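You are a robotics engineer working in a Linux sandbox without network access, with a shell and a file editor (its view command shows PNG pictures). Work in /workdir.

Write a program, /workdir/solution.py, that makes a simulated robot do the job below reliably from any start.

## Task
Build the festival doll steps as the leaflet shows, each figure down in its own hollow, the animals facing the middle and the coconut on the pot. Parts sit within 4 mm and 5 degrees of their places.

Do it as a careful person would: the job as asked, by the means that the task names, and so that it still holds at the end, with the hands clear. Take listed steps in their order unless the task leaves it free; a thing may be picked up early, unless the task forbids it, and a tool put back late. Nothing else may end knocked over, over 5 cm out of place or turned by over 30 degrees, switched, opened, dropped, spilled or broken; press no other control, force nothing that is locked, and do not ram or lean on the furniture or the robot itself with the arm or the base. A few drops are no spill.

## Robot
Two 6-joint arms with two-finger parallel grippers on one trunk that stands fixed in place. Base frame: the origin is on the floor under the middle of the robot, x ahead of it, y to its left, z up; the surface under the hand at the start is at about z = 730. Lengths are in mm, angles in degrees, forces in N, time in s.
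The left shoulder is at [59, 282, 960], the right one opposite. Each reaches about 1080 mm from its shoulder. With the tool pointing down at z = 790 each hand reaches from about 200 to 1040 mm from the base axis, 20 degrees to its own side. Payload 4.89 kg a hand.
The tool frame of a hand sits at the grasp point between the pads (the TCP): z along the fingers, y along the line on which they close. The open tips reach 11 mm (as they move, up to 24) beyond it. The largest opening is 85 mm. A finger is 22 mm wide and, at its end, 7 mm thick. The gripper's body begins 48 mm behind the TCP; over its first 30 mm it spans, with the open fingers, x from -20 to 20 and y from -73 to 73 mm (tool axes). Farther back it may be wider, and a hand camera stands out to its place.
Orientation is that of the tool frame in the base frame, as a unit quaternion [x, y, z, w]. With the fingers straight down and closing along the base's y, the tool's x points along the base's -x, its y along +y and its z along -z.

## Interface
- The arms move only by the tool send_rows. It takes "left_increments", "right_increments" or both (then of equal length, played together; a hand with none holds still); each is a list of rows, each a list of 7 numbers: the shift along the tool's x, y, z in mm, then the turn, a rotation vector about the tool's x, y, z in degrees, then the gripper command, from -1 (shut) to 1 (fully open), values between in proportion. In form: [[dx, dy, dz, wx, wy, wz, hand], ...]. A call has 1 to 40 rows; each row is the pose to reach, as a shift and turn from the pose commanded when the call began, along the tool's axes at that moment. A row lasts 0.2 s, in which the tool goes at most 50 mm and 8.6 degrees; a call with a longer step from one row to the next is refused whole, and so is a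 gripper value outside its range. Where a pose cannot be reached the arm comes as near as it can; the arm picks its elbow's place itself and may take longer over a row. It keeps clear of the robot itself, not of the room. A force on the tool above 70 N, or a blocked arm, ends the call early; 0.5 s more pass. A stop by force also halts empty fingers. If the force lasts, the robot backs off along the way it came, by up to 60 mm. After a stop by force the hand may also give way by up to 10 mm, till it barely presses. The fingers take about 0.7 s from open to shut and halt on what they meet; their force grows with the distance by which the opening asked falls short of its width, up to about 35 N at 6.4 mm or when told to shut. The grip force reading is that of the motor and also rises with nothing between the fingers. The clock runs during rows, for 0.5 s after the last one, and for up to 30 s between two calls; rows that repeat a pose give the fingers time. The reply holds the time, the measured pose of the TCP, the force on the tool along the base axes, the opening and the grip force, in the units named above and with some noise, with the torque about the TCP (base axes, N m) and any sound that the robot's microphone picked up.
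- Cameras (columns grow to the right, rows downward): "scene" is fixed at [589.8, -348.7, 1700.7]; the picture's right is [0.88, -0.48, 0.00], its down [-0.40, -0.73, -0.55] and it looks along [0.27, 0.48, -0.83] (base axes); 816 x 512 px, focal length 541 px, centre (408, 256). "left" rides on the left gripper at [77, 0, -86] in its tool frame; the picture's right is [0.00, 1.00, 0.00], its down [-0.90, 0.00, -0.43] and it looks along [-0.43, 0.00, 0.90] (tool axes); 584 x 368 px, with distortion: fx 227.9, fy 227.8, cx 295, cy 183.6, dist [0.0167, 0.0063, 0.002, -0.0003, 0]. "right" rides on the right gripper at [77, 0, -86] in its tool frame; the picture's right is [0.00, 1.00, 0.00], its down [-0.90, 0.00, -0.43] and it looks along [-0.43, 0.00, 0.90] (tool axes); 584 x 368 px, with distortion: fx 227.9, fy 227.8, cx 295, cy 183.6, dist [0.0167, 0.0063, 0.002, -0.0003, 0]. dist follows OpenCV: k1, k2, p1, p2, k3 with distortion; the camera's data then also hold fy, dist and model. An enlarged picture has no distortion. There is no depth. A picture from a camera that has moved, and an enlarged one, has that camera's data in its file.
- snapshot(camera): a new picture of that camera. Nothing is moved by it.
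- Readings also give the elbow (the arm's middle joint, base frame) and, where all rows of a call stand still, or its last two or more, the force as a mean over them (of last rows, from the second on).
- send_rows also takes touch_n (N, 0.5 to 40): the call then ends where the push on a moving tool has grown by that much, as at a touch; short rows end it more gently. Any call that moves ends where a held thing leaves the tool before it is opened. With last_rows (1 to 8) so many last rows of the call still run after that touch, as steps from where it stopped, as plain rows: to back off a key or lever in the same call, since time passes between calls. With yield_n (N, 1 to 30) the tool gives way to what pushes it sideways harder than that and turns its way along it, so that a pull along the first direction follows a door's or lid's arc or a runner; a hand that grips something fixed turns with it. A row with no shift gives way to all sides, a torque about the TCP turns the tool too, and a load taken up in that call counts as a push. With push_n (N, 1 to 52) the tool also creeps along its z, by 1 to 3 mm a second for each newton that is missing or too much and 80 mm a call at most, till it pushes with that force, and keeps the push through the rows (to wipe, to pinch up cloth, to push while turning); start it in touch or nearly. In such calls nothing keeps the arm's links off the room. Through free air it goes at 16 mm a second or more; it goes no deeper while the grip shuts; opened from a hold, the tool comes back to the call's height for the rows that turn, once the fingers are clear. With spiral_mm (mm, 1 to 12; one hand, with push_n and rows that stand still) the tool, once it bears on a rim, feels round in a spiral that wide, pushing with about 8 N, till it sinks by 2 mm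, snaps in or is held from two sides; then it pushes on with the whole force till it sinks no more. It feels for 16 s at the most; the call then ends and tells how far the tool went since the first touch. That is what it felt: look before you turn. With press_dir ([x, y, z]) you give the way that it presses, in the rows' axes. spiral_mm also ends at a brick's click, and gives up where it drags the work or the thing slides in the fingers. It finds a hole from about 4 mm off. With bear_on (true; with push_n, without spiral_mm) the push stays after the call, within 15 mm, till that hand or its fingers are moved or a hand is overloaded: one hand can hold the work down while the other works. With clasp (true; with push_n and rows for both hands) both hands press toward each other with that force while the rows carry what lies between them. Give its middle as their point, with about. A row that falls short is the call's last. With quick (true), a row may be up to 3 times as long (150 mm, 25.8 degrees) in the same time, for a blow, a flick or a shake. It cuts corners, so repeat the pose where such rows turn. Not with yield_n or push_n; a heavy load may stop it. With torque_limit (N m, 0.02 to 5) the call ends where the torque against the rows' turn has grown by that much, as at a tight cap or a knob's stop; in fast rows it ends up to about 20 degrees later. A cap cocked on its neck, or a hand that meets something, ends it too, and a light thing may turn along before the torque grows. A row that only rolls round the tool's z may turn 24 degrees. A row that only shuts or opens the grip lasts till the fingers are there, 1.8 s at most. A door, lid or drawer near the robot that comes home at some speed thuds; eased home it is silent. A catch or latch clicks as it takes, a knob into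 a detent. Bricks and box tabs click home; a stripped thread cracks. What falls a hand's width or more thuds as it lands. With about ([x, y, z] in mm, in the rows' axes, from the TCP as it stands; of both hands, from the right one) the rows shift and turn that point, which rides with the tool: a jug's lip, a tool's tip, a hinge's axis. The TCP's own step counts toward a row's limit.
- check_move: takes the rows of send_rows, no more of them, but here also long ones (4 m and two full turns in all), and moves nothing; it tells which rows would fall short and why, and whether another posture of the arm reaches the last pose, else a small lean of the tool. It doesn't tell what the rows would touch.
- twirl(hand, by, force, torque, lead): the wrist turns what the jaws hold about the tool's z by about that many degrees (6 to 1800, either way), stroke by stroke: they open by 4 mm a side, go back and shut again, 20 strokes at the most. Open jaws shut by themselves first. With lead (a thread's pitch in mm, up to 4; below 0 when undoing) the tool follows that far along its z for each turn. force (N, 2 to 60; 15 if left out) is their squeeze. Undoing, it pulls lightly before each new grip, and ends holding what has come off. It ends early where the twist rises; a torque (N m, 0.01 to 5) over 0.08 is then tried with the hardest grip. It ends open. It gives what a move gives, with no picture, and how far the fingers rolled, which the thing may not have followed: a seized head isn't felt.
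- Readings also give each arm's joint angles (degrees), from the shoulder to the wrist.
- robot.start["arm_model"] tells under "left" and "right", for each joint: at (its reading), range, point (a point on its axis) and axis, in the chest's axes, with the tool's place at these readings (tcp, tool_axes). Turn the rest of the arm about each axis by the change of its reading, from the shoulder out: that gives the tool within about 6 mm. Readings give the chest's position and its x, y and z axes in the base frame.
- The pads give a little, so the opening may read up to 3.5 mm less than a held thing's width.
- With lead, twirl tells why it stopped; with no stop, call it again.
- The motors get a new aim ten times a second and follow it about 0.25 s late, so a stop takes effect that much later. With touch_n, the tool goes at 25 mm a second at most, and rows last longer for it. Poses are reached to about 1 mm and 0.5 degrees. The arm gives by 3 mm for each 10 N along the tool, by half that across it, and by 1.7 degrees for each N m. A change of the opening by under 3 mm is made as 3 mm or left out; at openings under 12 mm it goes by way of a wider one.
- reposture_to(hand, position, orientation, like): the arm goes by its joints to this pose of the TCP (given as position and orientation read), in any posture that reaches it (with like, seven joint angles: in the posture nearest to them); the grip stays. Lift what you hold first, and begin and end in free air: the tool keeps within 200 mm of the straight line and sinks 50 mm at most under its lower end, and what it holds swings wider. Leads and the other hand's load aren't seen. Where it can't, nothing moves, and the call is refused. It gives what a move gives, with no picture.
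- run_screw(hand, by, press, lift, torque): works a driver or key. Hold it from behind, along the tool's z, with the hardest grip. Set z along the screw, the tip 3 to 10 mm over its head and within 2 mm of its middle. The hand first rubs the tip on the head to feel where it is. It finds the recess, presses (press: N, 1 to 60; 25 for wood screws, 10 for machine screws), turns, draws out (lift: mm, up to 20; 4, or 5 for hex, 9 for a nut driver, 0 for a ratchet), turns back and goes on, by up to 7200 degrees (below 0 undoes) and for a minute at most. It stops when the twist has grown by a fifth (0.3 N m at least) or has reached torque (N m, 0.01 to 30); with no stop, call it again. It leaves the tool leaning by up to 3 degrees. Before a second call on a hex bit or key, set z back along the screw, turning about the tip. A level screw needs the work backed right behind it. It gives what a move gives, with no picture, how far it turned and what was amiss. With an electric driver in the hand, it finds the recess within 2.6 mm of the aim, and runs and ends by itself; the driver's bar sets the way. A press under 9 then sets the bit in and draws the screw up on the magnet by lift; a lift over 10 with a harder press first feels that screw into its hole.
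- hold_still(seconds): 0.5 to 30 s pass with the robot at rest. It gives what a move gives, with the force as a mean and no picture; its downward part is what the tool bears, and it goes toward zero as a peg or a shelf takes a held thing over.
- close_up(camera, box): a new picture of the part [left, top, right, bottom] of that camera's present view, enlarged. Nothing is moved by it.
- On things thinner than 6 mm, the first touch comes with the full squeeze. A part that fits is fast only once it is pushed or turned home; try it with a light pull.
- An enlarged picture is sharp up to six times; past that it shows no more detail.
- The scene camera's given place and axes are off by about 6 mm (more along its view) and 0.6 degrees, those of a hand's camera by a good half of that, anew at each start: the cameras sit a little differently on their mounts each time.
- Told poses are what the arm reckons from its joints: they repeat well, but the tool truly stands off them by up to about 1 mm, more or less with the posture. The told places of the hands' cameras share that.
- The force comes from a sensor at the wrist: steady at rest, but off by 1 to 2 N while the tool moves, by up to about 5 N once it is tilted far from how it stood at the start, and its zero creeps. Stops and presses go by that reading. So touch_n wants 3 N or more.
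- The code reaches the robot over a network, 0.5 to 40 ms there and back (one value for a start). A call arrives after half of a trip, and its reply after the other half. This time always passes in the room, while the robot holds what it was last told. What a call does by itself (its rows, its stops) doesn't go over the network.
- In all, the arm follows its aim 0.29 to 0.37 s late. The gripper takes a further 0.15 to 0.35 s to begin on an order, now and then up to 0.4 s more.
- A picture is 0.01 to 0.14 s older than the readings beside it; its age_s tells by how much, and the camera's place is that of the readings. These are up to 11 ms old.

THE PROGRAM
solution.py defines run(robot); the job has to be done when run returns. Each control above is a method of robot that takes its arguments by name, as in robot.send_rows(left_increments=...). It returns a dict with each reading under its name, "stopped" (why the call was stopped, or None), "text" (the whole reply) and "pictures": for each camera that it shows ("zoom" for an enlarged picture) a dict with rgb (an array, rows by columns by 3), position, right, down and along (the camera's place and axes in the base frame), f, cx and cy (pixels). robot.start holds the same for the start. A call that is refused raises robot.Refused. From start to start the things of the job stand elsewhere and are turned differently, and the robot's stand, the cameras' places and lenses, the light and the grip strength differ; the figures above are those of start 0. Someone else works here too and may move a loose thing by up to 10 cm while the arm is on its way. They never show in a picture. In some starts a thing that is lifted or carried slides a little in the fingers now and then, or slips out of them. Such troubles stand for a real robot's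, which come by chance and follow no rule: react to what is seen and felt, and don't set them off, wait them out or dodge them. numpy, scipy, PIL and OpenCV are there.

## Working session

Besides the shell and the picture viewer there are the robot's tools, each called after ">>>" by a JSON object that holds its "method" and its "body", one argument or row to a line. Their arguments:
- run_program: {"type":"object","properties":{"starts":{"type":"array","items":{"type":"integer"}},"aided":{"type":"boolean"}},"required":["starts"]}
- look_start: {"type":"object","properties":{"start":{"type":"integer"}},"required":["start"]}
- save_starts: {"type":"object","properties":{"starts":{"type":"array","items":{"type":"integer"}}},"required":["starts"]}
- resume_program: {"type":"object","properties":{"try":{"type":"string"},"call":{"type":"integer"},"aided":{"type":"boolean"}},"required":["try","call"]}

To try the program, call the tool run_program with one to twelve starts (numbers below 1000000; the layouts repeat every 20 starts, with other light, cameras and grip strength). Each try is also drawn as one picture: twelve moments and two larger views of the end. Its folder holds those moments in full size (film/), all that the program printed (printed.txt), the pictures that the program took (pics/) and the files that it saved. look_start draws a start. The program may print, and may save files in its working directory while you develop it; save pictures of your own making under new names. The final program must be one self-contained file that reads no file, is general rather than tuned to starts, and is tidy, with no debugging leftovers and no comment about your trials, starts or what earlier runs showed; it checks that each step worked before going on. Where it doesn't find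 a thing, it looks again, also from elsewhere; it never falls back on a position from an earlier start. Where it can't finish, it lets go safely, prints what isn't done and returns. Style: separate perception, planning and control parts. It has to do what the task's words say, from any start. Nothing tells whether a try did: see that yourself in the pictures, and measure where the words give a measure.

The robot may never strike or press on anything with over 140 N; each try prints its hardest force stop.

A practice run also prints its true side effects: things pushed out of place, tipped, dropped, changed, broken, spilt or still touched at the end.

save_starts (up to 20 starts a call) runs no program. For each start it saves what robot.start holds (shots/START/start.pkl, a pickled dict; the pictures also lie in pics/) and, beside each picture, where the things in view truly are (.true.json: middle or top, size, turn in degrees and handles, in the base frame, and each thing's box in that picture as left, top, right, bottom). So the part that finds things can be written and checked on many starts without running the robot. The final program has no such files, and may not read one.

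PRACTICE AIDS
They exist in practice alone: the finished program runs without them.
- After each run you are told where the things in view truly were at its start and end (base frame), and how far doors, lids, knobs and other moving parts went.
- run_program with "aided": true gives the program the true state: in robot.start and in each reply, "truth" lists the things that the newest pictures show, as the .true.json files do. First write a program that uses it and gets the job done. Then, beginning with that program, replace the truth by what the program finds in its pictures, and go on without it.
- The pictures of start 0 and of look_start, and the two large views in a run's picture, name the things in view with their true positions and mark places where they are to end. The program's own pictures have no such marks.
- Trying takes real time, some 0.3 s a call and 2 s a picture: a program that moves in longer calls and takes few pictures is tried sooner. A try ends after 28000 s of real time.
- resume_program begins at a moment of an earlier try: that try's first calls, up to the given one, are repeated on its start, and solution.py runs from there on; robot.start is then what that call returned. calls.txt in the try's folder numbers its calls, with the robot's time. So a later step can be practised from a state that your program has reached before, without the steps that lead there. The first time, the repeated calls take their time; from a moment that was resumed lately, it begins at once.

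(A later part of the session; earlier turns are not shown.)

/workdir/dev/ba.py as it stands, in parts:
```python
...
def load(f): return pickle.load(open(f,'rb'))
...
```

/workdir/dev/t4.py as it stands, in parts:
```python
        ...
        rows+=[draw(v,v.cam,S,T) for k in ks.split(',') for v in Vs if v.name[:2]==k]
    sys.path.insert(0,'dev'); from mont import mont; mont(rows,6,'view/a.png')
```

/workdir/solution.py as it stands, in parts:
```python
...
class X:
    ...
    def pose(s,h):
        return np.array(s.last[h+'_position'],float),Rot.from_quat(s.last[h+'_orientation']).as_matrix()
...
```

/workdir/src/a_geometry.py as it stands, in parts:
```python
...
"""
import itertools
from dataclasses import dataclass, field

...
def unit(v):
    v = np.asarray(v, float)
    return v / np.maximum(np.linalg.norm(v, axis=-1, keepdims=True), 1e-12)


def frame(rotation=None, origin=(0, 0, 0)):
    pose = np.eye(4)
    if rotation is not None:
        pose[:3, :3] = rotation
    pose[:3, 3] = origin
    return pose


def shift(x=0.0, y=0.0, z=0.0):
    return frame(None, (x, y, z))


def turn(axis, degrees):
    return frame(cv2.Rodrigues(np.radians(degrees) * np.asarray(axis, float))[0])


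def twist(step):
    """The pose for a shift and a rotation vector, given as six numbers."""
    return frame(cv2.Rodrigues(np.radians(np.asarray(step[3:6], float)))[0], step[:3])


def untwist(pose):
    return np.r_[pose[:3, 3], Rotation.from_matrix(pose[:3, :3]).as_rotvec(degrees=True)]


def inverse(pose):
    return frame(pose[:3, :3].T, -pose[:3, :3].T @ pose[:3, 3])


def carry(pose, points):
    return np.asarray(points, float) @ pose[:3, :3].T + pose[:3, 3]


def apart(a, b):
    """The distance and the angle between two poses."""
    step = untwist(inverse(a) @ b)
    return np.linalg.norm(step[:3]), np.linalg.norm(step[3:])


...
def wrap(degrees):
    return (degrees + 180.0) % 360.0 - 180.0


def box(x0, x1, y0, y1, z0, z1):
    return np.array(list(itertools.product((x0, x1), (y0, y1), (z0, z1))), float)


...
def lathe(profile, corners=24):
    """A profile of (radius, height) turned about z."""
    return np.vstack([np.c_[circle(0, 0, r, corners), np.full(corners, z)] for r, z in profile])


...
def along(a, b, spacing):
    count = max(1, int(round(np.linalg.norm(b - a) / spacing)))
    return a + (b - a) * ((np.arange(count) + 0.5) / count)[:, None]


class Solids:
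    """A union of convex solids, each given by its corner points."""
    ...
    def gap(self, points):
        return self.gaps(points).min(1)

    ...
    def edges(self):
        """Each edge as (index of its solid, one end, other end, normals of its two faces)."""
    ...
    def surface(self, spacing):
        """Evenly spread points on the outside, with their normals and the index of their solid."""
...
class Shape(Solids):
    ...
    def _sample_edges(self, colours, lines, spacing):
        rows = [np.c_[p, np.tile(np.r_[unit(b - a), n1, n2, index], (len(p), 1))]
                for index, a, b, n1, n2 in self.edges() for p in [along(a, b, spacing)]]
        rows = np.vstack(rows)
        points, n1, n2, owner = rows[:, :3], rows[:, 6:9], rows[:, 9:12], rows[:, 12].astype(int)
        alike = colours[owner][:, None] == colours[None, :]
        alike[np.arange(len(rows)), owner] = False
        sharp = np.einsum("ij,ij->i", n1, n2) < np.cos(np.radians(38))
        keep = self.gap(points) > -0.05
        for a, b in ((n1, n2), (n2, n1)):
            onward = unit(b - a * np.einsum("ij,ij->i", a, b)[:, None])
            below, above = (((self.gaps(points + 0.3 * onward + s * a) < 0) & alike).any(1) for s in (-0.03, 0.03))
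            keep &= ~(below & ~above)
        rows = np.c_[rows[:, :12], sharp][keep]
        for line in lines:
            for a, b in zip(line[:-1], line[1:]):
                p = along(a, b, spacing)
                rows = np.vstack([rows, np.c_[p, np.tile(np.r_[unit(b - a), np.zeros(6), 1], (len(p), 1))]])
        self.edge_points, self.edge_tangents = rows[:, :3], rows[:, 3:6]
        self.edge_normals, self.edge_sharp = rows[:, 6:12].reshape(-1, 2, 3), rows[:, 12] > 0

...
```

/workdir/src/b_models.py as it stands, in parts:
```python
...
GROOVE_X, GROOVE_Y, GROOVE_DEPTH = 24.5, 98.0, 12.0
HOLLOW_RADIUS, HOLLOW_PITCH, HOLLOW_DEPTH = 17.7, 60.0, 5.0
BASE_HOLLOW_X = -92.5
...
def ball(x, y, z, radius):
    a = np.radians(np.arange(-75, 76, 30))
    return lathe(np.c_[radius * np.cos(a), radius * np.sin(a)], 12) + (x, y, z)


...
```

```bash
cd /workdir; cat dev/xlib.py; echo ------; cat dev/t1.py; echo ------; cat dev/t6.py; echo -----; cat dev/mont.py; cat runs/008_start2/calls.txt | tail -12
```

```text
import numpy as np, cv2, pickle, time
from scipy.spatial.transform import Rotation as Rot
DOWN=np.array([[-1.,0,0],[0,1,0],[0,0,-1]])
def rz(a): return Rot.from_euler('z',a,degrees=True).as_matrix()
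def ry(a): return Rot.from_euler('y',a,degrees=True).as_matrix()
def rx(a): return Rot.from_euler('x',a,degrees=True).as_matrix()
class X:
    def __init__(s,robot):
        s.r=robot; s.last=robot.start; s.n=0
        s.cmd={h:s.pose(h) for h in('left','right')}; s.g={'left':1.,'right':1.}
    def pose(s,h):
        return np.array(s.last[h+'_position'],float),Rot.from_quat(s.last[h+'_orientation']).as_matrix()
    def move(s,h,p,R=None,g=None,step=45,hold=1,**kw):
        p0,R0=s.cmd[h]; p=np.array(p,float); R=R0 if R is None else R
        if g is not None: s.g[h]=g
        d=R0.T@(p-p0); w=Rot.from_matrix(R0.T@R).as_rotvec(degrees=True)
        n=int(max(1,np.ceil(np.linalg.norm(d)/step),np.ceil(np.linalg.norm(w)/8)))
        rows=[[*(d*k/n),*(w*k/n),s.g[h]] for k in list(range(1,n+1))+[n]*hold]
        s.last=s.r.send_rows(**{h+'_increments':[[float(v) for v in r] for r in rows]},**kw)
        s.cmd[h]=(p,R) if not s.last['stopped'] and np.linalg.norm(s.pose(h)[0]-p)<2.5 else s.pose(h)
        print(h,'->',np.round(p,1),'at',s.last[h+'_position'],s.last[h+'_contact_force'],s.last[h+'_width'],s.last['stopped'],s.last[h+'_joint angles'],list(s.last.get('pictures',{})))
        return s.last
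    def save(s,name,rep,key):
        pic=rep['pictures'][key]
        cv2.imwrite(name+'.png',np.ascontiguousarray(pic['rgb'][...,::-1]))
        pickle.dump({**pic,'truth':rep.get('truth'),'reading':{k:v for k,v in rep.items() if k not in('pictures','truth')}},open(name+'.pkl','wb'))
        return pic
    def snap(s,cam,name): return s.save(name,s.r.snapshot(camera=cam),cam)
    def zoom(s,cam,box,name): return s.save(name,s.r.close_up(camera=cam,box=box),'zoom')
CAMP=np.array([77.,0,-86]); 
def look_pose(target,dist,az,el):
    """tool pose so the camera looks at target from dist, heading az, looking el below the horizon"""
    R=rz(az)@ry(-(90-25.5-el))@DOWN
    al=R@np.array([-0.431,0,0.9024])
    return np.array(target,float)-al*dist-R@CAMP,R
def proj(pic,P):
    d=np.array(P,float)-pic['position']
    return np.array([pic['cx']+pic['f']*(d@pic['right'])/(d@pic['along']),pic['cy']+pic['f']*(d@pic['down'])/(d@pic['along'])])
def zbox(c,z): 
    w,h=584/z/2,368/z/2
    return [float(c[0]-w),float(c[1]-h),float(c[0]+w),float(c[1]+h)]

def zat(x,h,P,z,name):
    p,R=x.pose(h)
    pic=dict(position=p+R@CAMP,right=R@[0,1,0],down=R@[-.9024,0,-.431],along=R@[-.431,0,.9024],f=228,cx=295,cy=184)
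    c=proj(pic,P); w,hh=292/z,184/z
    c=np.clip(c,[w,hh],[584-w,368-hh])
    return x.zoom(h,zbox(c,z),name)
------
exec(open('src/a_geometry.py').read()); exec(open('dev/m0.py').read())
import pickle
from scipy.optimize import least_squares
class V:
    def __init__(s,f):
        p=pickle.load(open(f,'rb')); s.p=p; s.f,s.c=p['f'],np.array([p['cx'],p['cy']])
        R=np.array([p['right'],p['down'],p['along']]).T; u,_,v=np.linalg.svd(R); s.told=frame(u@v,p['position'])
        s.img=cv2.GaussianBlur(p['rgb'].astype('f4'),(0,0),.7)
    def proj(s,cam,P):
        c=carry(inverse(cam),P); return s.c+s.f*c[:,:2]/c[:,2:]
def match(v,cam,shape,T,rad,extra=None):
    eye=carry(inverse(T),cam[:3,3]); i,ol=shape.seen_edges(eye); P=shape.edge_points[i]
    uv=v.proj(cam,carry(T,P)); t=unit(v.proj(cam,carry(T,P+.1*shape.edge_tangents[i]))-uv); n=np.c_[-t[:,1],t[:,0]]
    h,w=v.img.shape[:2]; ok=(uv[:,0]>rad)&(uv[:,1]>rad)&(uv[:,0]<w-rad)&(uv[:,1]<h-rad)
    P,uv,t,n=P[ok],uv[ok],t[ok],n[ok]
    if not len(P): return P,uv,n
    s=np.arange(-rad-1,rad+1.01,.5); prof=0
    for k in(-1.5,0,1.5):
        q=(uv[:,None]+s[None,:,None]*n[:,None]+k*t[:,None]).astype('f4'); prof=prof+cv2.remap(v.img,q[...,0],q[...,1],cv2.INTER_CUBIC)/3
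    g=np.linalg.norm(prof[:,2:]-prof[:,:-2],axis=2); j=g[:,1:-1].argmax(1)+1; r=np.arange(len(g))
    a,b,c=g[r,j-1],g[r,j],g[r,j+1]; off=s[1:-1][j]+.5*.5*(a-c)/np.minimum(a-2*b+c,-1e-6)
    ok=(b>6)&(b>=a)&(b>=c)&(prof.max(2).max(1)>60)
    return P[ok],(uv+off[:,None]*n)[ok],n[ok]
if __name__=='__main__':
    Vs=[V(f'runs/006_start2/cl{k}.pkl') for k in range(12)]
    B=base_shape(); T0=shift(855,229,730)@turn(Z,10); m=np.array([2.829,-0.97,-5.249,-0.245,0.285,0.21])
    CP=[]
    for k,v in enumerate(Vs):
        cam=v.told@twist(m); T=T0.copy()
        for rad in(5,3,2,2):
            P,q,n=match(v,cam,B,T,rad); ok=P[:,2]>17; P,q,n=P[ok],q[ok],n[ok]
            f=lambda x:((v.proj(cam,carry(T@twist(x),P))-q)*n).sum(1)
            s=least_squares(f,np.zeros(6),loss='cauchy',f_scale=.3); T=T@twist(s.x)
        print(k,len(P),np.round(np.median(abs(s.fun)),2),np.round(untwist(inverse(T0)@T),2)); CP.append(inverse(cam)@T)
    x=np.r_[m,np.zeros(6),0,0,0]
    for rad in(4,2,2):
        M=[match(v,v.told@twist(x[:6]),B,T0@twist(x[6:12]),rad) for v in Vs]; M=[(P[P[:,2]>17],q[P[:,2]>17],n[P[:,2]>17]) for P,q,n in M]
        def f(x): return np.concatenate([((v.c+x[12:14]+(v.proj(v.told@twist(x[:6]),carry(T0@twist(x[6:12]),P))-v.c)*(1+x[14]/100)-q)*n).sum(1) for v,(P,q,n) in zip(Vs,M)]+[x[12:14]*100])
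        s=least_squares(f,x,loss='cauchy',f_scale=.3); x=s.x; print(np.round(x,3),np.median(abs(s.fun)))
------
exec(open('src/a_geometry.py').read()); exec(open('src/b_models.py').read())
import json,pickle
def truth(s):
    T={}
    for c in ('scene','left','right'):
        for t in json.load(open(f'shots/{s}/pics/000_{c}.true.json'))['things']: T[(t['name'],tuple(t['centre']))]=t
    return list(T.values())
def ik(h,T):
    sg=1 if h=='left' else -1; S=np.array([60,420*sg,960.]); z=T[:3,2]; W=T[:3,3]-242*z-S
    phi=np.arctan2(W[1],W[0])+np.arcsin(sg*138/np.hypot(*W[:2])); a=np.array([-np.sin(phi),np.cos(phi),0]); r=np.array([np.cos(phi),np.sin(phi),0])
    e=unit(np.cross(z,a)); W1=W-100*e; d=np.hypot(W1@r,W1[2])
    return 817.2-d,np.degrees(np.arccos(z@a)),W
if __name__=='__main__':
  for s in range(20):
    t=truth(s); g=lambda n:[x for x in t if n in x['name']][0]
    A=shift(*g('arch')['centre'][:2],738)@turn(Z,g('arch')['yaw']+90); B=shift(*g('base')['centre'][:2],730)@turn(Z,g('base')['yaw']+90)
    P=B@shift(98.5,0,6+98); out=[]
    def best(h,poses):
        b=(-999,)
        for th in range(0,181,10):
            for tau in range(-90,91,10):
                if abs(90-th-tau)>50: continue
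                c=np.array([0,96*np.cos(np.radians(th)),30+66*np.sin(np.radians(th))]); z=np.array([0,-np.sin(np.radians(tau)),-np.cos(np.radians(tau))])
                if c[2]<45: continue
                G=frame(np.c_[np.cross(X,z),X,z],c-8*z)
                m=min(ik(h,shift(0,0,dz)@Q@G)[0] for Q in poses for dz in(0,35)); w=min(90-abs(90-ik(h,Q@G)[1]) for Q in poses)
                if w>20: b=max(b,(round(m),th,tau))
        return b
    print(s,'pickL',best('left',[A]),'pickR',best('right',[A]),'placeL',best('left',[P]),'bothL',best('left',[A,P]))
-----
import cv2,numpy as np,sys
def mont(files,cols,out,scale=1.0):
    ims=[cv2.imread(f) if isinstance(f,str) else f for f in files]
    h,w=ims[0].shape[:2]; w=int(w*scale);h=int(h*scale)
    ims=[cv2.resize(i,(w,h),interpolation=cv2.INTER_AREA if scale<1 else cv2.INTER_CUBIC) for i in ims]
    while len(ims)%cols: ims.append(np.zeros_like(ims[0]))
    cv2.imwrite(out,np.vstack([np.hstack(ims[i:i+cols]) for i in range(0,len(ims),cols)]))
if __name__=='__main__':
    mont(sys.argv[4:],int(sys.argv[2]),sys.argv[1],float(sys.argv[3]))
34 65.6 s send_rows
35 68.7 s send_rows
36 70.0 s send_rows
37 72.5 s send_rows
38 73.7 s send_rows
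39 76.2 s send_rows
40 78.1 s send_rows
41 80.6 s hold_still
42 80.6 s snapshot
43 81.9 s send_rows
44 92.4 s hold_still
45 92.4 s snapshot
```

View /workdir/runs/008_start2/held.png

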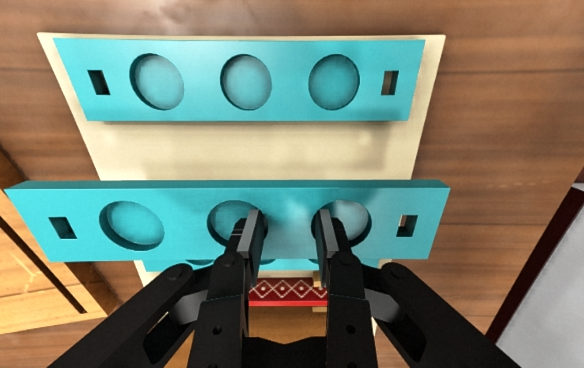

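View /workdir/start0/pics/000_scene.png

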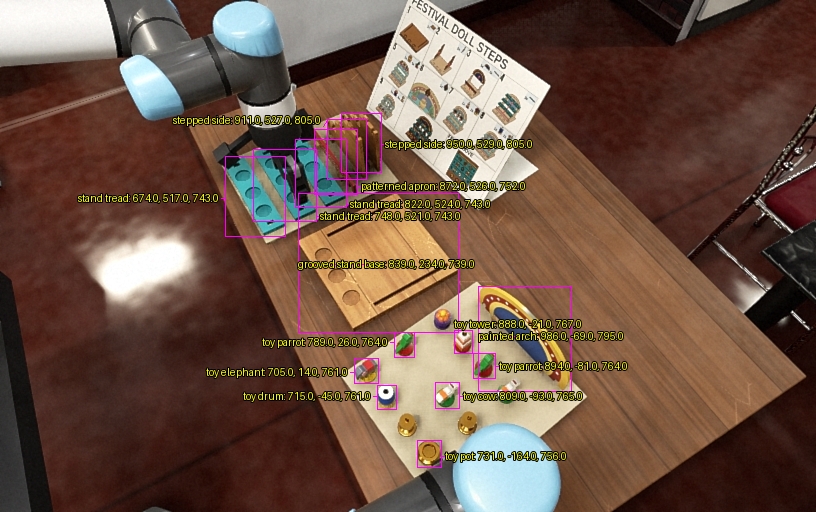

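```bash
cd /workdir; python3 -c "
import pickle,numpy as np
for s in (0,7):
    d=pickle.load(open(f'shots/{s}/start.pkl','rb'))
    print({k:v for k,v in d.items() if k not in('pictures','arm_model','text','truth')})
    if s==0:
      for h in('left','right'):
        m=d['arm_model'][h]
        for k,v in m.items():
            if k=='joints':
                for j in v: print(h,j)
            else: print(h,k,v)
      for c,p in d['pictures'].items(): print(c,{k:v for k,v in p.items() if k!='rgb'})
for s in range(20):
    d=pickle.load(open(f'shots/{s}/start.pkl','rb')); print(s,d['chest position'],d['left_position'],d['right_position'],np.round(d['pictures']['scene']['position']),round(d['pictures']['scene']['f']),d['pictures']['left']['f'])
"
```

```text
{'stopped': None, 'time': 0.0, 'left_position': [716.7, 280.5, 1002.5], 'left_orientation': [0.001, 1.0, 0.0, 0.0], 'left_contact_force': [0.0, 0.0, 0.0], 'left_torque': [0.0, 0.0, 0.0], 'left_width': 85.3, 'left_grip_force': 0.0, 'left_joint angles': [0.5, 24.9, 0.0, 80.1, 105.0, 90.0, 0.4], 'left_elbow': [239.3, 411.8, 1346.0], 'right_position': [700.3, -302.4, 990.5], 'right_orientation': [0.0, 1.0, -0.001, 0.001], 'right_contact_force': [0.0, 0.0, 0.0], 'right_torque': [0.0, 0.0, 0.0], 'right_width': 85.3, 'right_grip_force': 0.1, 'right_joint angles': [-1.4, 22.6, 0.0, 85.2, 107.9, 90.1, -1.5], 'right_elbow': [224.0, -416.9, 1352.1], 'chest position': [0.0, 0.0, 960.1], 'chest axes': [[1.0, -0.0002, 0.0], [0.0002, 1.0, 0.0], [0.0, 0.0, 1.0]]}
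left at [0.46, 24.88, 0.0, 80.06, 104.97, 90.0, 0.4]
left range [[-170.0, 170.0], [-95.0, 112.0], [0.0, 0.0], [2.0, 164.0], [-66.0, 273.0], [-170.0, 170.0], [-175.0, 175.0]]
left point [[60.0, 420.0, 0.0], [58.9, 282.0, 0.0], [58.9, 282.0, 0.0], [238.7, 411.6, 385.6], [617.5, 408.5, 284.5], [616.4, 281.5, 284.5], [716.5, 280.7, 184.5]]
left axis [[0.0, 0.0, -1.0], [0.008, 1.0, 0.0], [0.0, 0.0, 0.0], [0.008, 1.0, 0.0], [-0.008, -1.0, 0.0], [1.0, -0.008, 0.0004], [-0.0004, 0.0, 1.0]]
left slides [False, False, False, False, False, False, False]
left tcp [716.5, 280.7, 42.5]
left tool_axes [[-1.0, 0.001, -0.0004], [0.001, 1.0, 0.0], [0.0004, 0.0, -1.0]]
right at [-1.42, 22.62, 0.0, 85.2, 107.94, 90.1, -1.47]
right range [[-170.0, 170.0], [-95.0, 112.0], [0.0, 0.0], [2.0, 164.0], [-66.0, 273.0], [-170.0, 170.0], [-175.0, 175.0]]
right point [[60.0, -420.0, 0.0], [63.4, -282.0, 0.0], [63.4, -282.0, 0.0], [223.6, -417.0, 392.3], [596.7, -426.3, 272.3], [599.8, -299.3, 272.3], [700.0, -302.0, 172.5]]
right axis [[0.0, 0.0, 1.0], [0.0247, 0.9997, 0.0], [0.0, 0.0, 0.0], [0.0247, 0.9997, 0.0], [-0.0247, -0.9997, 0.0], [-0.9997, 0.0247, -0.002], [0.002, -0.0017, -1.0]]
right slides [False, False, False, False, False, False, False]
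right tcp [700.3, -302.2, 30.5]
right tool_axes [[-1.0, -0.0009, -0.002], [-0.0009, 1.0, -0.0017], [0.002, -0.0017, -1.0]]
scene {'position': array([ 589.8, -348.7, 1700.7]), 'right': array([ 0.8764, -0.4816,  0.    ]), 'down': array([-0.4019, -0.7314, -0.551 ]), 'along': array([ 0.2654,  0.4829, -0.8345]), 'f': 541.2, 'cx': 408.0, 'cy': 256.0, 'age_s': 0.052}
right {'position': array([ 623.8, -301.6, 1077.8]), 'right': array([-4.0e-04,  1.0e+00, -1.7e-03]), 'down': array([0.9017, 0.0011, 0.4323]), 'along': array([ 0.4323, -0.0014, -0.9017]), 'f': 227.9, 'cx': 295.0, 'cy': 183.6, 'fy': 227.8, 'dist': array([ 0.0167,  0.0063,  0.002 , -0.0003,  0.    ]), 'model': 'radial', 'age_s': 0.038}
left {'position': array([ 639.5,  280.3, 1089.4]), 'right': array([1.5e-03, 1.0e+00, 4.0e-04]), 'down': array([ 0.9024, -0.0015,  0.431 ]), 'along': array([ 4.310e-01, -3.000e-04, -9.024e-01]), 'f': 227.9, 'cx': 295.0, 'cy': 183.6, 'fy': 227.8, 'dist': array([ 0.0167,  0.0063,  0.002 , -0.0003,  0.    ]), 'model': 'radial', 'age_s': 0.045}
{'stopped': None, 'time': 0.0, 'left_position': [514.9, 221.3, 1057.0], 'left_orientation': [0.0, 1.0, 0.0, 0.0], 'left_contact_force': [0.0, 0.0, 0.0], 'left_torque': [0.0, 0.0, 0.0], 'left_width': 85.1, 'left_grip_force': 0.1, 'left_joint angles': [7.9, -0.6, 0.0, 103.3, 102.7, 90.0, 7.9], 'left_elbow': [55.1, 413.9, 1385.0], 'right_position': [648.3, -230.6, 1066.2], 'right_orientation': [0.0, 1.0, 0.0, 0.001], 'right_contact_force': [0.0, 0.0, 0.0], 'right_torque': [0.0, 0.0, 0.0], 'right_width': 85.1, 'right_grip_force': 0.0, 'right_joint angles': [5.3, 15.8, 0.0, 83.1, 99.0, 90.0, 5.3], 'right_elbow': [175.1, -401.9, 1368.9], 'chest position': [-0.1, -0.1, 960.2], 'chest axes': [[1.0, -0.0002, 0.0], [0.0002, 1.0, 0.0], [0.0, 0.0, 1.0]]}
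0 [0.0, 0.0, 960.1] [716.7, 280.5, 1002.5] [700.3, -302.4, 990.5] [ 590. -349. 1701.] 541 227.9
1 [0.0, 0.1, 959.9] [526.7, 189.3, 1002.0] [530.3, -182.4, 1061.9] [ 521. -689. 1808.] 690 227.9
2 [-0.1, -0.1, 960.0] [617.1, 296.9, 1053.3] [564.4, -289.2, 1004.5] [ 114.  680. 1403.] 567 227.9
3 [0.1, -0.1, 960.0] [609.5, 201.5, 1033.0] [595.3, -205.4, 1057.0] [ 952. -507. 1590.] 586 227.9
4 [0.2, 0.1, 959.9] [538.1, 156.6, 1070.1] [559.2, -239.1, 1078.1] [ 335.  872. 1446.] 509 227.9
5 [-0.1, -0.1, 959.9] [542.6, 275.9, 1034.0] [648.8, -219.2, 1034.7] [ 544.  784. 1640.] 446 227.9
6 [0.0, 0.1, 959.9] [597.8, 272.5, 1076.3] [660.4, -225.7, 1041.0] [ 581.  858. 1588.] 445 227.9
7 [-0.1, -0.1, 960.2] [514.9, 221.3, 1057.0] [648.3, -230.6, 1066.2] [ 746. -368. 1673.] 487 227.9
8 [0.0, 0.0, 960.0] [626.9, 262.9, 1054.9] [680.6, -292.2, 1006.2] [ 467.  822. 1516.] 469 227.9
9 [-0.1, -0.2, 959.9] [558.2, 274.3, 1016.7] [596.7, -308.2, 1004.9] [ 650. -497. 1628.] 516 227.9
10 [-0.1, -0.2, 960.2] [560.2, 199.0, 1011.8] [654.0, -277.2, 1073.9] [ 612.  706. 1699.] 439 227.9
11 [0.0, 0.0, 960.0] [646.9, 293.5, 1050.6] [581.5, -232.6, 1058.5] [  11. 1010. 1588.] 703 227.9
12 [0.0, -0.1, 960.0] [568.0, 267.5, 1008.6] [628.1, -221.0, 1077.9] [ 541. 1012. 1384.] 499 227.9
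13 [0.1, 0.0, 959.8] [683.6, 242.5, 1010.5] [609.2, -226.6, 1036.0] [ 703. -527. 1505.] 517 227.9
14 [0.1, -0.0, 959.8] [649.8, 333.9, 1064.3] [660.7, -252.0, 1058.0] [ 833. -786. 1790.] 703 227.9
15 [-0.0, 0.0, 960.1] [707.6, 309.0, 976.6] [646.0, -370.2, 975.8] [ 371. -470. 1556.] 667 227.9
16 [0.0, 0.1, 959.9] [651.3, 241.5, 1014.1] [627.8, -291.6, 1057.9] [ 469.  915. 1463.] 472 227.9
17 [0.1, -0.2, 960.0] [608.6, 303.0, 970.9] [572.9, -213.7, 1030.3] [ 645.  728. 1681.] 450 227.9
18 [0.0, 0.0, 960.0] [540.0, 150.8, 1059.4] [589.1, -288.2, 999.3] [ 613. -479. 1624.] 513 227.9
19 [-0.2, -0.1, 960.1] [608.4, 229.2, 1061.9] [580.5, -202.7, 1070.6] [ 768. -586. 1448.] 576 227.9
```

```bash
cd /workdir; cat > dev/t7.py <<'E'
exec(open('src/a_geometry.py').read())
import pickle,glob
def cam(p):
    R=np.array([p['right'],p['down'],p['along']]).T; u,_,v=np.linalg.svd(R); return frame(u@v,p['position'])
c=np.radians(25.53); N=frame(np.array([[0,1,0],[-np.cos(c),0,-np.sin(c)],[-np.sin(c),0,np.cos(c)]]).T,(77,0,-86))
for s in range(0,20,3):
    d=pickle.load(open(f'shots/{s}/start.pkl','rb'))
    for h in('left','right'):
        T=frame(Rotation.from_quat(d[h+'_orientation']).as_matrix(),d[h+'_position'])
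        M=inverse(T)@cam(d['pictures'][h]); print(s,h,M[:3,3].round(2),untwist(inverse(N)@M)[3:].round(2))
E
python3 dev/t7.py; ls runs/006_start2 runs/007_start2 runs/005_start2| head -150 | tr '\n' ' '; cat start0/pics/000_left.json
```

```text
0 left [ 77.2   -0.35 -86.9 ] [ 0.    0.03 -0.02]
0 right [ 76.33   0.63 -87.45] [ 0.03  0.02 -0.01]
3 left [ 76.83   0.22 -86.55] [ 0.06 -0.07 -0.05]
3 right [ 76.7  -0.6 -87.1] [ 0.08 -0.07  0.02]
6 left [ 76.6   0.4 -86.8] [ 0.07 -0.06  0.03]
6 right [ 76.5  -0.5 -87.3] [ 0.06 -0.06  0.  ]
9 left [ 76.6  -0.3 -86.9] [ 0.05 -0.06  0.02]
9 right [ 77.9   0.2 -87.3] [ 0.03 -0.03  0.01]
12 left [ 76.33   0.3  -86.95] [ 0.06 -0.12  0.09]
12 right [ 77.5  -0.1 -87.1] [ 0.03 -0.09  0.16]
15 left [ 76.3   0.1 -86.7] [ 0.04 -0.05 -0.06]
15 right [ 77.83   0.   -87.56] [ 0.05 -0.07 -0.05]
18 left [ 76.63   0.4  -86.75] [ 0.05 -0.03  0.01]
18 right [ 76.9  -0.5 -87.2] [ 0.02 -0.01  0.01]
runs/005_start2: arch0.pkl arch0.png arch0_0.pkl arch0_0.png arch0_1.pkl arch0_1.png arch0_2.pkl arch0_2.png arch1.pkl arch1.png arch1_0.pkl arch1_0.png arch1_1.pkl arch1_1.png arch1_2.pkl arch1_2.png calls.txt film film.png fin.pkl fin.png pics printed.txt s3.pkl s3.png s4.pkl s4.png s7.pkl s7.png s8.pkl s8.png side0.pkl side0.png side0_0.pkl side0_0.png side0_1.pkl side0_1.png side0_2.pkl side0_2.png side0_3.pkl side0_3.png side0_4.pkl side0_4.png side1.pkl side1.png side1_0.pkl side1_0.png side1_1.pkl side1_1.png side1_2.pkl side1_2.png side1_3.pkl side1_3.png side1_4.pkl side1_4.png side2.pkl side2.png side2_0.pkl side2_0.png side2_1.pkl side2_1.png side2_2.pkl side2_2.png side2_3.pkl side2_3.png side2_4.pkl side2_4.png side3.pkl side3.png side3_0.pkl side3_0.png side3_1.pkl side3_1.png side3_2.pkl side3_2.png side3_3.pkl side3_3.png side3_4.pkl side3_4.png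 solution.py top.pkl top.png tread_0.pkl tread_0.png tread_1.pkl tread_1.png tread_2.pkl tread_2.png treadend.pkl treadend.png treadend_z.pkl treadend_z.png  runs/006_start2: calls.txt cl0.pkl cl0.png cl1.pkl cl1.png cl10.pkl cl10.png cl11.pkl cl11.png cl2.pkl cl2.png cl3.pkl cl3.png cl4.pkl cl4.png cl5.pkl cl5.png cl6.pkl cl6.png cl7.pkl cl7.png cl8.pkl cl8.png cl9.pkl cl9.png cr0.pkl cr0.png cr1.pkl cr1.png cr10.pkl cr10.png cr11.pkl cr11.png cr2.pkl cr2.png cr3.pkl cr3.png cr4.pkl cr4.png cr5.pkl cr5.png cr6.pkl cr6.png cr7.pkl cr7.png cr8.pkl cr8.png cr9.pkl cr9.png f0.pkl f0.png f0_coco.pkl f0_coco.png f0_cowA.pkl f0_cowA.png {"position": [639.5, 280.3, 1089.4], "right": [0.0015, 1.0, 0.0004], "down": [0.9024, -0.0015, 0.431], "along": [0.431, -0.0003, -0.9024], "f": 227.9, "cx": 295.0, "cy": 183.6, "fy": 227.8, "dist": [0.0167, 0.0063, 0.002, -0.0003, 0], "model": "radial", "age_s": 0.045}
```

```bash
cd /workdir; cat > src/c_body.py <<'E'


# =============================================================================
# Model of the robot
# =============================================================================

FULL_OPENING = 85.2
CAMERA_ON_TOOL = frame(np.array([[0, 1, 0], [-0.9024, 0, -0.431], [-0.431, 0, 0.9024]]).T, (77, 0, -87))
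TOOL_DOWN = turn(Y, 180)


def fingertip(width):
    """How far the finger tips reach beyond the TCP at this opening."""
    return np.sqrt(57.5 ** 2 - (37 - (85.4 - width) / 2) ** 2) - 33.3


@functools.cache
def gripper(width):
    """The hand with its camera, in the tool frame."""
    y, tip = width / 2, fingertip(width)
    knuckle = np.interp(width, (0, 34, 85), (61, 66, 74))
    pad = box(-11, 11, y, y + 7, tip - 37.5, tip)
    backing = np.vstack([box(-11, 11, y + 6, y + 8, tip - 40, tip - 4), box(-11, 11, y + 6, y + 13, tip - 40, tip - 12)])
    follower = np.vstack([box(-14, 14, y + 2, y + 14, tip - 52, tip - 38), box(-14, 14, y + 20, y + 32, tip - 56, tip - 44)])
    links = np.vstack([box(-20, 20, y + 2, y + 32, tip - 56, tip - 50), box(-20, 20, 8, knuckle, -85, -60)])
    finger = [pad, backing, follower, links]
    palm = np.vstack([box(-20, 20, -22, 22, -47, -45), lathe([(40, -88), (42, -175)], 12)])
    camera = [box(60, 99, -14, 14, -118, -76), box(0, 62, -14, 14, -125, -100), box(-56, -30, -22, 22, -125, -75)]
    return Solids(finger + [part * (1, -1, 1) for part in finger] + [palm] + camera)


@functools.cache
def gripper_points(width):
    solids = gripper(width)
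    fine, coarse = solids.surface(5)[0], solids.surface(11)[0]
    rims = np.vstack([along(a, b, 4 if index < 8 else 12) for index, a, b, _, _ in solids.edges()])
    rims = rims[solids.gap(rims) > -0.1]
    return np.vstack([fine[fine[:, 2] > -30], coarse[coarse[:, 2] <= -30], rims, solids.corners])


class Arm:
    """Kinematics of one arm, in the elbow-up posture. Its six joint angles come in rows."""

    UPPER, FORE, SIDEWAYS, WRIST, HAND = 425.0, 392.2, 134.0, 100.0, 242.0
    LOWEST = np.array([-100, -60, 9, -55, 18, -171])
    HIGHEST = np.array([100, 100, 145, 255, 162, 171])

    def __init__(self, name):
        self.name = name
        self.side = 1 if name == "left" else -1
        self.shoulder = np.array([60.0, 420.0 * self.side, 960.0])

    def _chain(self, joints):
        swing, lift, elbow, pitch, bend, roll = np.radians(np.atleast_2d(joints)).T[..., None]
        out = X * np.cos(swing) - self.side * Y * np.sin(swing)
        inward = -self.side * np.cross(Z, out)

        def ray(angle):
            return out * np.sin(angle) + Z * np.cos(angle)

        at_elbow = self.shoulder + 7 * inward + self.UPPER * ray(lift)
        at_wrist = at_elbow + self.FORE * ray(lift + elbow)
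        at_bend = at_wrist + (self.SIDEWAYS - 7) * inward
        link = ray(lift + elbow - pitch + np.pi / 2)
        centre = at_bend + self.WRIST * link
        z = -ray(lift + elbow - pitch) * np.sin(bend) + inward * np.cos(bend)
        x = -link * np.cos(roll) + self.side * np.cross(z, link) * np.sin(roll)
        tool = np.tile(np.eye(4), (len(z), 1, 1))
        tool[:, :3] = np.stack([x, np.cross(z, x), z, centre + self.HAND * z], axis=2)
        rods = [(self.shoulder + 138 * inward, at_elbow + 131 * inward, 60), (at_elbow, at_wrist, 45),
                (at_wrist - 15 * inward, at_bend, 45), (at_bend - 15 * link, centre, 45), (centre - 20 * z, centre + 60 * z, 45)]
        return tool, rods

    def tool(self, joints):
        return self._chain(joints)[0]

    def balls(self, joints):
        """Centres (for each row of angles) and radii of balls that fill the links."""
        centres, radii = [], []
        for a, b, radius in self._chain(joints)[1]:
            for share in np.linspace(0, 1, int(np.linalg.norm(b[0] - a[0]) / 40) + 2):
                centres.append(a + share * (b - a))
                radii.append(radius + 3)
        return np.stack(centres, axis=1), np.array(radii, float)

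    def solids(self, joints):
        knob = ball(0, 0, 0, 1.05)[::2]
        return Solids([np.vstack([a + radius * knob, b + radius * knob]) for a, b, radius in self._chain(joints)[1]])

    def solve(self, poses):
        """Joint angles for tool poses, and which of the poses can be reached."""
        poses = np.reshape(poses, (-1, 4, 4))
        x, z = poses[:, :3, 0], poses[:, :3, 2]
        centre = poses[:, :3, 3] - self.HAND * z - self.shoulder
        radius = np.maximum(np.hypot(centre[:, 0], centre[:, 1]), self.SIDEWAYS)
        yaw = np.arctan2(centre[:, 1], centre[:, 0]) + self.side * np.arcsin(self.SIDEWAYS / radius)
        out = np.c_[np.cos(yaw), np.sin(yaw), 0 * yaw]
        across = np.cross(Z, out)
        link = unit(np.cross(z, across))
        ahead, up = dot(centre - self.WRIST * link, out), (centre - self.WRIST * link)[:, 2]
        elbow = np.arccos(np.clip((ahead ** 2 + up ** 2 - self.UPPER ** 2 - self.FORE ** 2) / (2 * self.UPPER * self.FORE), -1, 1))
        lift = np.arctan2(ahead, up) - np.arctan2(self.FORE * np.sin(elbow), self.UPPER + self.FORE * np.cos(elbow))
        pitch = lift + elbow + np.pi / 2 - np.arctan2(dot(link, out), link[:, 2])
        bend = np.arccos(np.clip(-self.side * dot(z, across), -1, 1))
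        roll = self.side * np.arctan2(dot(np.cross(link, x), z), -dot(link, x))
        joints = np.degrees(np.c_[-self.side * yaw, lift, elbow, pitch, bend, roll])
        joints[:, 3] = wrap(joints[:, 3] - 100) + 100
        return joints, ((joints > self.LOWEST) & (joints < self.HIGHEST)).all(1)

    def strain(self, joints):
        """A cost that grows toward the end of the arm's reach and the limits of its wrist."""
        return (np.maximum(30 - joints[:, 2], 0) / 8) ** 2 + (np.maximum(np.abs(joints[:, 4] - 90) - 50, 0) / 12) ** 2 \
            + (np.maximum(np.abs(joints[:, 5]) - 150, 0) / 12) ** 2
E
python3 - <<'E'
import re
s=open('/workdir/src/a_geometry.py').read()
s=s.replace("import itertools\n","import functools\nimport itertools\n")
s=s.replace('''def frame(rotation''','''def dot(a, b):
    return np.sum(a * b, axis=-1)


def frame(rotation''')
s=s.replace('np.einsum("ij,ij->i", n1, n2)','dot(n1, n2)').replace('np.einsum("ij,ij->i", a, b)','dot(a, b)')
open('/workdir/src/a_geometry.py','w').write(s)
s=open('/workdir/src/b_models.py').read()
s=s.replace("17.7, 60.0, 5.0","17.7, 60.0, 6.0")
open('/workdir/src/b_models.py','w').write(s)
E
cat > dev/t8.py <<'E'
for f in 'a_geometry b_models c_body'.split(): exec(open(f'src/{f}.py').read())
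import pickle,re,time
for s in range(0,20,5):
    d=pickle.load(open(f'shots/{s}/start.pkl','rb'))
    for h in('left','right'):
        A=Arm(h); T=frame(Rotation.from_quat(d[h+'_orientation']).as_matrix(),d[h+'_position']); q=np.delete(d['arm_model'][h]['at'],2)
        print(s,h,untwist(inverse(T)@A.tool(q)[0]).round(2),(A.solve(T)[0][0]-q).round(2))
rng=np.random.default_rng(0)
for h in('left','right'):
    A=Arm(h); q=rng.uniform([-60,10,20,0,20,-170],[60,60,100,230,160,170],(1000,6)); print(abs(A.solve(A.tool(q))[0]-q).max(0))
t=time.time(); print(len(gripper_points(30)),time.time()-t); t=time.time(); A.solids(q[0]); print(time.time()-t)
d=pickle.load(open('runs/008_start2/held.pkl','rb')); im=cv2.resize(d['rgb'][...,::-1],None,fx=2,fy=2)
cam=CAMERA_ON_TOOL@twist([2.72,-1.12,-4.66,-.13,.30,.18])
for i,a,b,_,_ in gripper(33).edges():
    if i>8: continue
    c=carry(inverse(cam),[a,b])
    if c[:,2].min()<10: continue
    uv=(c[:,:2]/c[:,2:]*d['f']+[d['cx'],d['cy']])*2
    cv2.line(im,tuple(map(int,uv[0])),tuple(map(int,uv[1])),(0,255,255),1)
cv2.imwrite('view/a.png',im[300:,200:1000])
E
python3 dev/t8.py; grep -h "right ->" runs/007_start2/printed.txt | head -5
```

```text
0 left [-0.08  0.22  0.    0.   -0.03 -0.05] [ 0.02  0.01 -0.02 -0.04  0.   -0.04]
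0 right [-0.17  0.14  0.01 -0.01 -0.   -0.05] [-0.01 -0.02  0.03  0.01  0.01  0.04]
5 left [-0.34  0.25  0.25  0.01 -0.04  0.02] [ 0.04 -0.02 -0.02 -0.09  0.01  0.06]
5 right [-0.2   0.04  0.   -0.01 -0.01 -0.05] [ 0.   -0.02  0.02 -0.01  0.01  0.06]
10 left [-0.16  0.06 -0.11  0.04 -0.03 -0.01] [ 0.02  0.01 -0.01 -0.03  0.03  0.01]
10 right [-0.3   0.12  0.14 -0.02 -0.02 -0.  ] [-0.   -0.03  0.02 -0.04  0.02  0.  ]
15 left [-0.24  0.17  0.2   0.01 -0.03  0.01] [ 0.02 -0.02 -0.01 -0.06  0.01  0.03]
15 right [-0.19 -0.13 -0.12  0.05 -0.03  0.04] [-0.01 -0.01  0.02 -0.03 -0.05 -0.05]
[2.13162821e-14 1.17239551e-13 2.41584530e-13 1.42108547e-13
 3.55271368e-14 5.68434189e-14]
[2.84217094e-14 9.59232693e-14 2.13162821e-13 1.42108547e-13
 4.26325641e-14 5.68434189e-14]
1909 0.0414118766784668
0.007163524627685547
right -> [752.7 122.7 878.2] at [752.3, 123.7, 878.0] [-0.5, 0.1, 0.6] 85.2 None [26.0, 49.3, 0.0, 77.7, 165.4, 77.9, -14.9] []
right -> [752.7 122.7 878.2] at [753.0, 123.0, 878.1] [-0.6, -0.3, 0.9] 85.2 None [25.9, 49.3, 0.0, 77.8, 165.6, 77.7, -84.9] []
right -> [752.7 122.7 878.2] at [752.9, 123.1, 878.3] [-0.6, 0.1, 0.8] 85.2 None [26.0, 49.3, 0.0, 77.7, 165.3, 78.0, -15.0] []
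right -> [752.7 122.7 878.2] at [753.0, 123.1, 878.4] [-0.4, 0.4, 1.0] 85.2 None [26.0, 49.3, 0.0, 77.6, 165.1, 77.9, 55.1] []
right -> [752.7 122.7 878.2] at [753.1, 122.9, 878.5] [0.2, 0.6, 0.7] 85.2 None [26.0, 49.3, 0.0, 77.6, 165.1, 77.9, 125.2] []
```

View /workdir/view/a.png

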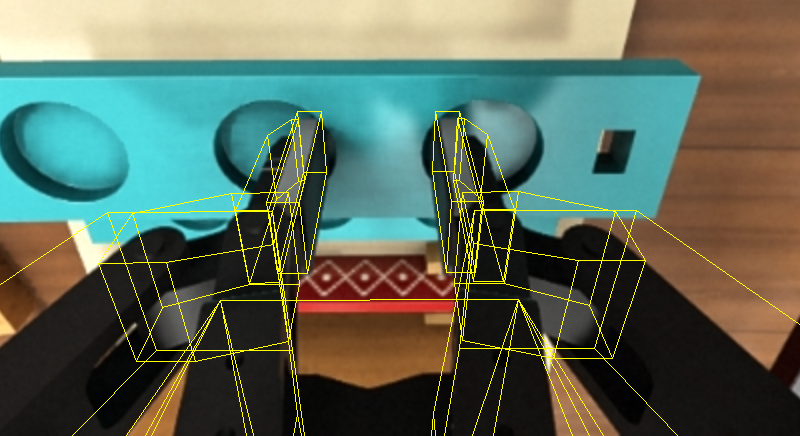

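```bash
cd /workdir; cat > dev/e2.py <<'E'
import pickle,time
class H:
    def __init__(s,robot,name): s.r=robot; s.name=name; s.arm=Arm(name); s.read(robot.start)
    def read(s,r):
        s.pose=frame(Rotation.from_quat(r[s.name+'_orientation']).as_matrix(),r[s.name+'_position']); s.q=np.delete(r[s.name+'_joint angles'],2)
    def go(s,T):
        q,ok=s.arm.solve(T)
        if not ok[0]: print('unreach',s.name,q.round()); return False
        for k in range(2,60):
            P=s.arm.tool(s.q+(q[0]-s.q)*np.linspace(0,1,k)[:,None]); d=np.array([apart(a,b) for a,b in zip(P[:-1],P[1:])])
            if d[:,0].max()<45 and d[:,1].max()<8: break
        P=list(P[1:])+[P[-1]]*2
        while P:
            n=min(len(P),20); rows=[[*map(float,untwist(inverse(s.pose)@p)),1.] for p in P[:n]]; P=P[n:]
            r=s.r.send_rows(**{s.name+'_increments':rows}); s.read(r)
        print(s.name,untwist(inverse(T)@s.pose).round(2),r['stopped'],r['time'],round(time.time()-T0,1)); return True
def aimed(target,dist,az,tilt,roll): return frame(None,target)@turn(Z,az)@turn(Y,-tilt)@TOOL_DOWN@turn(Z,roll)@shift(0,0,-dist)
def run(robot):
    global T0; T0=time.time()
    L,R=H(robot,'left'),H(robot,'right'); D={}
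    tr=robot.start['truth']; g=lambda n:[x for x in tr if n in x['name']][0]
    def pic(name,h,pts=None,box_=None):
        if h=='scene':
            p=robot.start['pictures']['scene']; cam=frame(np.array([p['right'],p['down'],p['along']]).T,p['position']); f,c,size=p['f'],np.array([408,256]),np.array([816,512])
        else: cam=h.pose@CAMERA_ON_TOOL; f,c,size=228,np.array([295,184]),np.array([584,368])
        if pts is None: b=[0,0,*size]
        else:
            k=carry(inverse(cam),pts); uv=c+f*k[:,:2]/k[:,2:]; lo,hi=np.clip(uv.min(0)-4,0,size),np.clip(uv.max(0)+4,0,size); b=[*lo,*hi]
        try: r=robot.close_up(camera=h if h=='scene' else h.name,box=[float(v) for v in b])
        except robot.Refused as e: print(name,e); return
        p=r['pictures']['zoom']; D[name]={**p,'tool':None if h=='scene' else h.pose,'q':(L.q,R.q),'truth':r.get('truth')}
        print(name,np.round(b),p['rgb'].shape,p['f'],p['cx'],p['cy'],round(time.time()-T0,1))
    B=shift(*g('base')['centre'][:2],730)@turn(Z,g('base')['yaw']+90); bp=carry(B,box(-125,125,-122,122,0,18)); bc=B[:3,3]+[0,0,18]
    parkL,parkR=aimed((480,480,1020),0,0,0,0),aimed((480,-420,1020),0,0,0,0)
    R.go(aimed((830,-100,740),300,20,10,0)); L.go(aimed((830,400,740),300,0,10,0))
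    pic('wideL',L); pic('wideR',R)
    R.go(aimed((820,-100,740),190,0,20,0)); pic('figs',R,box(680,1000,-260,60,738,800)); pic('figs0',R,box(680,920,-260,-90,738,790)); pic('figs1',R,box(680,920,-110,60,738,790))
    R.go(aimed((820,-100,740),190,70,25,0)); pic('figsB',R,box(680,1000,-260,60,738,800))
    L.go(aimed((830,540,760),210,0,20,0)); pic('tray',L,box(640,980,400,680,738,800))
    L.go(aimed((860,540,760),230,50,25,0)); pic('trayB',L,box(700,980,400,680,738,860))
    L.go(aimed((1100,520,860),200,20,55,0)); pic('leaf',L,box(1040,1200,330,730,740,1000))
    for k,(az,tilt,roll) in enumerate([(-10,50,0),(25,30,100),(-10,10,160),(-45,30,-100),(-10,15,0)]):
        if L.go(aimed(bc,170,az,tilt,roll)): pic(f'cl{k}',L,bp)
    L.go(parkL)
    for k,(az,tilt,roll) in enumerate([(40,55,0),(65,35,100),(40,28,160),(15,40,-100),(40,28,0)]):
        if R.go(aimed(bc,170,az,tilt,roll)): pic(f'cr{k}',R,bp)
    R.go(parkR)
    pic('scene','scene'); pic('sceneB','scene',bp); pic('sceneR','scene',box(660,1020,-280,80,738,800)); pic('sceneL','scene',box(640,980,400,680,738,860))
    D['truth']=tr; pickle.dump(D,open('data.pkl','wb'))
E
cat src/a_geometry.py src/b_models.py src/c_body.py dev/e2.py > solution.py
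```

```text
(no output)
```

>>> {"method": "run_program", "body": {
  "starts": [3],
  "aided": true
}}

```text
start 3: the program ran to its end; ended at 68 s after 45 calls; force stops 0; side effects: none; picture: runs/009_start3/film.png
truly, at the start (base frame, mm): grooved stand base middle [858.0, 236.0, 739.0], turned -91.0 degrees; stepped side middle [898.0, 518.0, 805.0], turned -89.0 degrees; stepped side middle [937.0, 518.0, 805.0], turned -89.0 degrees; patterned apron middle [859.0, 517.0, 752.0], turned -89.0 degrees; painted arch middle [950.0, -93.0, 795.0], turned -93.0 degrees; stand tread middle [661.0, 514.0, 743.0], turned -89.0 degrees; stand tread middle [735.0, 515.0, 743.0], turned -89.0 degrees; stand tread middle [809.0, 516.0, 743.0], turned -89.0 degrees; toy parrot middle [858.0, -87.0, 764.0], turned -3.0 degrees; toy pot middle [682.0, -137.0, 756.0], turned -93.0 degrees; toy parrot middle [776.0, 38.0, 764.0], turned -3.0 degrees; toy elephant middle [762.0, -202.0, 761.0], turned 177.0 degrees; toy tower middle [864.0, -27.0, 767.0], turned -93.0 degrees; toy elephant middle [691.0, 43.0, 761.0], turned 177.0 degrees; toy cow middle [773.0, -82.0, 765.0], turned -3.0 degrees; toy drum middle [689.0, -17.0, 761.0], turned -93.0 degrees
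truly, at the end (base frame, mm): grooved stand base middle [858.0, 236.0, 739.0], turned -91.0 degrees; stepped side middle [898.0, 518.0, 805.0], turned -89.0 degrees; stepped side middle [937.0, 518.0, 805.0], turned -89.0 degrees; patterned apron middle [859.0, 517.0, 752.0], turned -89.0 degrees; painted arch middle [950.0, -93.0, 795.0], turned -93.0 degrees; stand tread middle [661.0, 514.0, 743.0], turned -89.0 degrees; stand tread middle [735.0, 515.0, 743.0], turned -89.0 degrees; stand tread middle [809.0, 516.0, 743.0], turned -89.0 degrees; toy parrot middle [858.0, -87.0, 764.0], turned -3.0 degrees; toy pot middle [682.0, -137.0, 756.0], turned -93.0 degrees; toy parrot middle [776.0, 38.0, 764.0], turned -3.0 degrees; toy elephant middle [762.0, -202.0, 761.0], turned 177.0 degrees; toy tower middle [864.0, -27.0, 767.0], turned -93.0 degrees; toy elephant middle [691.0, 43.0, 761.0], turned 177.0 degrees; toy cow middle [773.0, -82.0, 765.0], turned -3.0 degrees; toy drum middle [689.0, -17.0, 761.0], turned -93.0 degrees
 0.13 -0.01] None 4.7 9.3
wideL [  0   0 584 368] (372, 584, 3) 233.4 293.5 186.5 11.0
wideR [  0   0 584 368] (372, 584, 3) 233.4 293.5 186.5 12.3
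right [-0.49 -0.1  -0.52 -0.02  0.08 -0.11] None 6.5 15.6
figs [ 34.   0. 557. 261.] (372, 584, 3) 262.3 291.4 210.2 17.2
figs0 [ 46.   0. 315. 228.] (372, 584, 3) 375.2 471.8 299.8 18.3
figs1 [276.   0. 545. 228.] (372, 584, 3) 375.0 112.1 299.7 19.4
right [ 0.07  0.62 -0.25  0.07  0.05  0.33] None 9.7 24.9
figsB [  3.   0. 486. 261.] (372, 584, 3) 284.0 349.7 227.6 26.3
left [ 0.31 -0.3   0.03 -0.21 -0.17  0.15] None 11.7 31.1
tray [ 57.   0. 530. 233.] (372, 584, 3) 288.1 293.3 230.9 32.7
left [-0.23 -0.18  0.05  0.13  0.09 -0.06] None 14.2 38.2
trayB [113.   0. 487. 261.] (372, 584, 3) 327.0 284.8 261.3 39.5
left [-0.35  0.71  0.   -0.24 -0.04 -0.27] None 16.6 45.3
leaf [ 47.   0. 472. 285.] (372, 584, 3) 299.8 335.9 239.4 47.2
left [ 0.31  0.38 -1.35 -0.02  0.38  0.12] None 19.3 52.8
cl0 [ 98.  19. 476. 186.] (372, 584, 3) 356.8 303.4 286.0 54.4
left [ 0.11 -0.36 -0.51 -0.16 -0.21  0.38] None 22.7 61.8
cl1 [158.   0. 397. 255.] (372, 584, 3) 334.8 317.5 267.5 63.0
left [-0.53 -0.59  0.5  -0.04  0.1  -0.25] None 26.5 70.0
cl2 [176.   0. 433. 259.] (372, 584, 3) 329.1 278.5 262.9 71.5
left [-0.57  0.   -0.38  0.21 -0.13 -0.26] None 34.2 86.1
cl3 [190.   0. 471. 262.] (372, 584, 3) 326.2 242.7 260.5 87.7
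left [ 1.02 -1.    0.67  0.01  0.35  0.18] None 37.1 93.3
cl4 [131.   0. 433. 233.] (372, 584, 3) 367.0 312.6 293.3 94.6
left [ 0.1  -0.2   2.4   0.11 -0.34  0.23] None 40.7 101.8
right [ 0.36  0.45  0.2  -0.18  0.11 -0.25] None 43.5 108.0
cr0 [148.   0. 456. 182.] (372, 584, 3) 435.8 279.4 349.3 109.3
right [-0.54 -0.82 -0.56 -0.16 -0.2   0.09] None 47.0 116.8
cr1 [ 93.   0. 387. 281.] (372, 584, 3) 304.2 362.7 242.7 118.4
right [ 0.31 -0.09 -0.31  0.2   0.1   0.05] None 50.4 126.6
cr2 [132.   7. 431. 302.] (372, 584, 3) 289.0 308.6 222.8 127.9
right [-0.38  0.45  0.   -0.01  0.29  0.04] None 58.6 145.8
cr3 [213.   0. 497. 291.] (372, 584, 3) 293.8 216.8 234.5 147.1
right [-0.06 -1.01  0.14 -0.08  0.02 -0.14] None 62.0 154.6
cr4 [148.   0. 456. 223.] (372, 584, 3) 382.6 280.4 305.8 156.3
right [-0.5  -0.3  -0.3   0.23 -0.23 -0.23] None 68.1 169.8
scene [  0   0 816 512] (512, 816, 3) 586.0 408.0 256.0 171.9
sceneB [368. 190. 530. 322.] (512, 816, 3) 2276.3 249.5 254.4 173.6
sceneR [233. 270. 538. 512.] (512, 816, 3) 1237.7 455.3 -28.7 175.6
sceneL [361.  56. 552. 209.] (512, 816, 3) 1962.2 246.9 671.1 177.2
```

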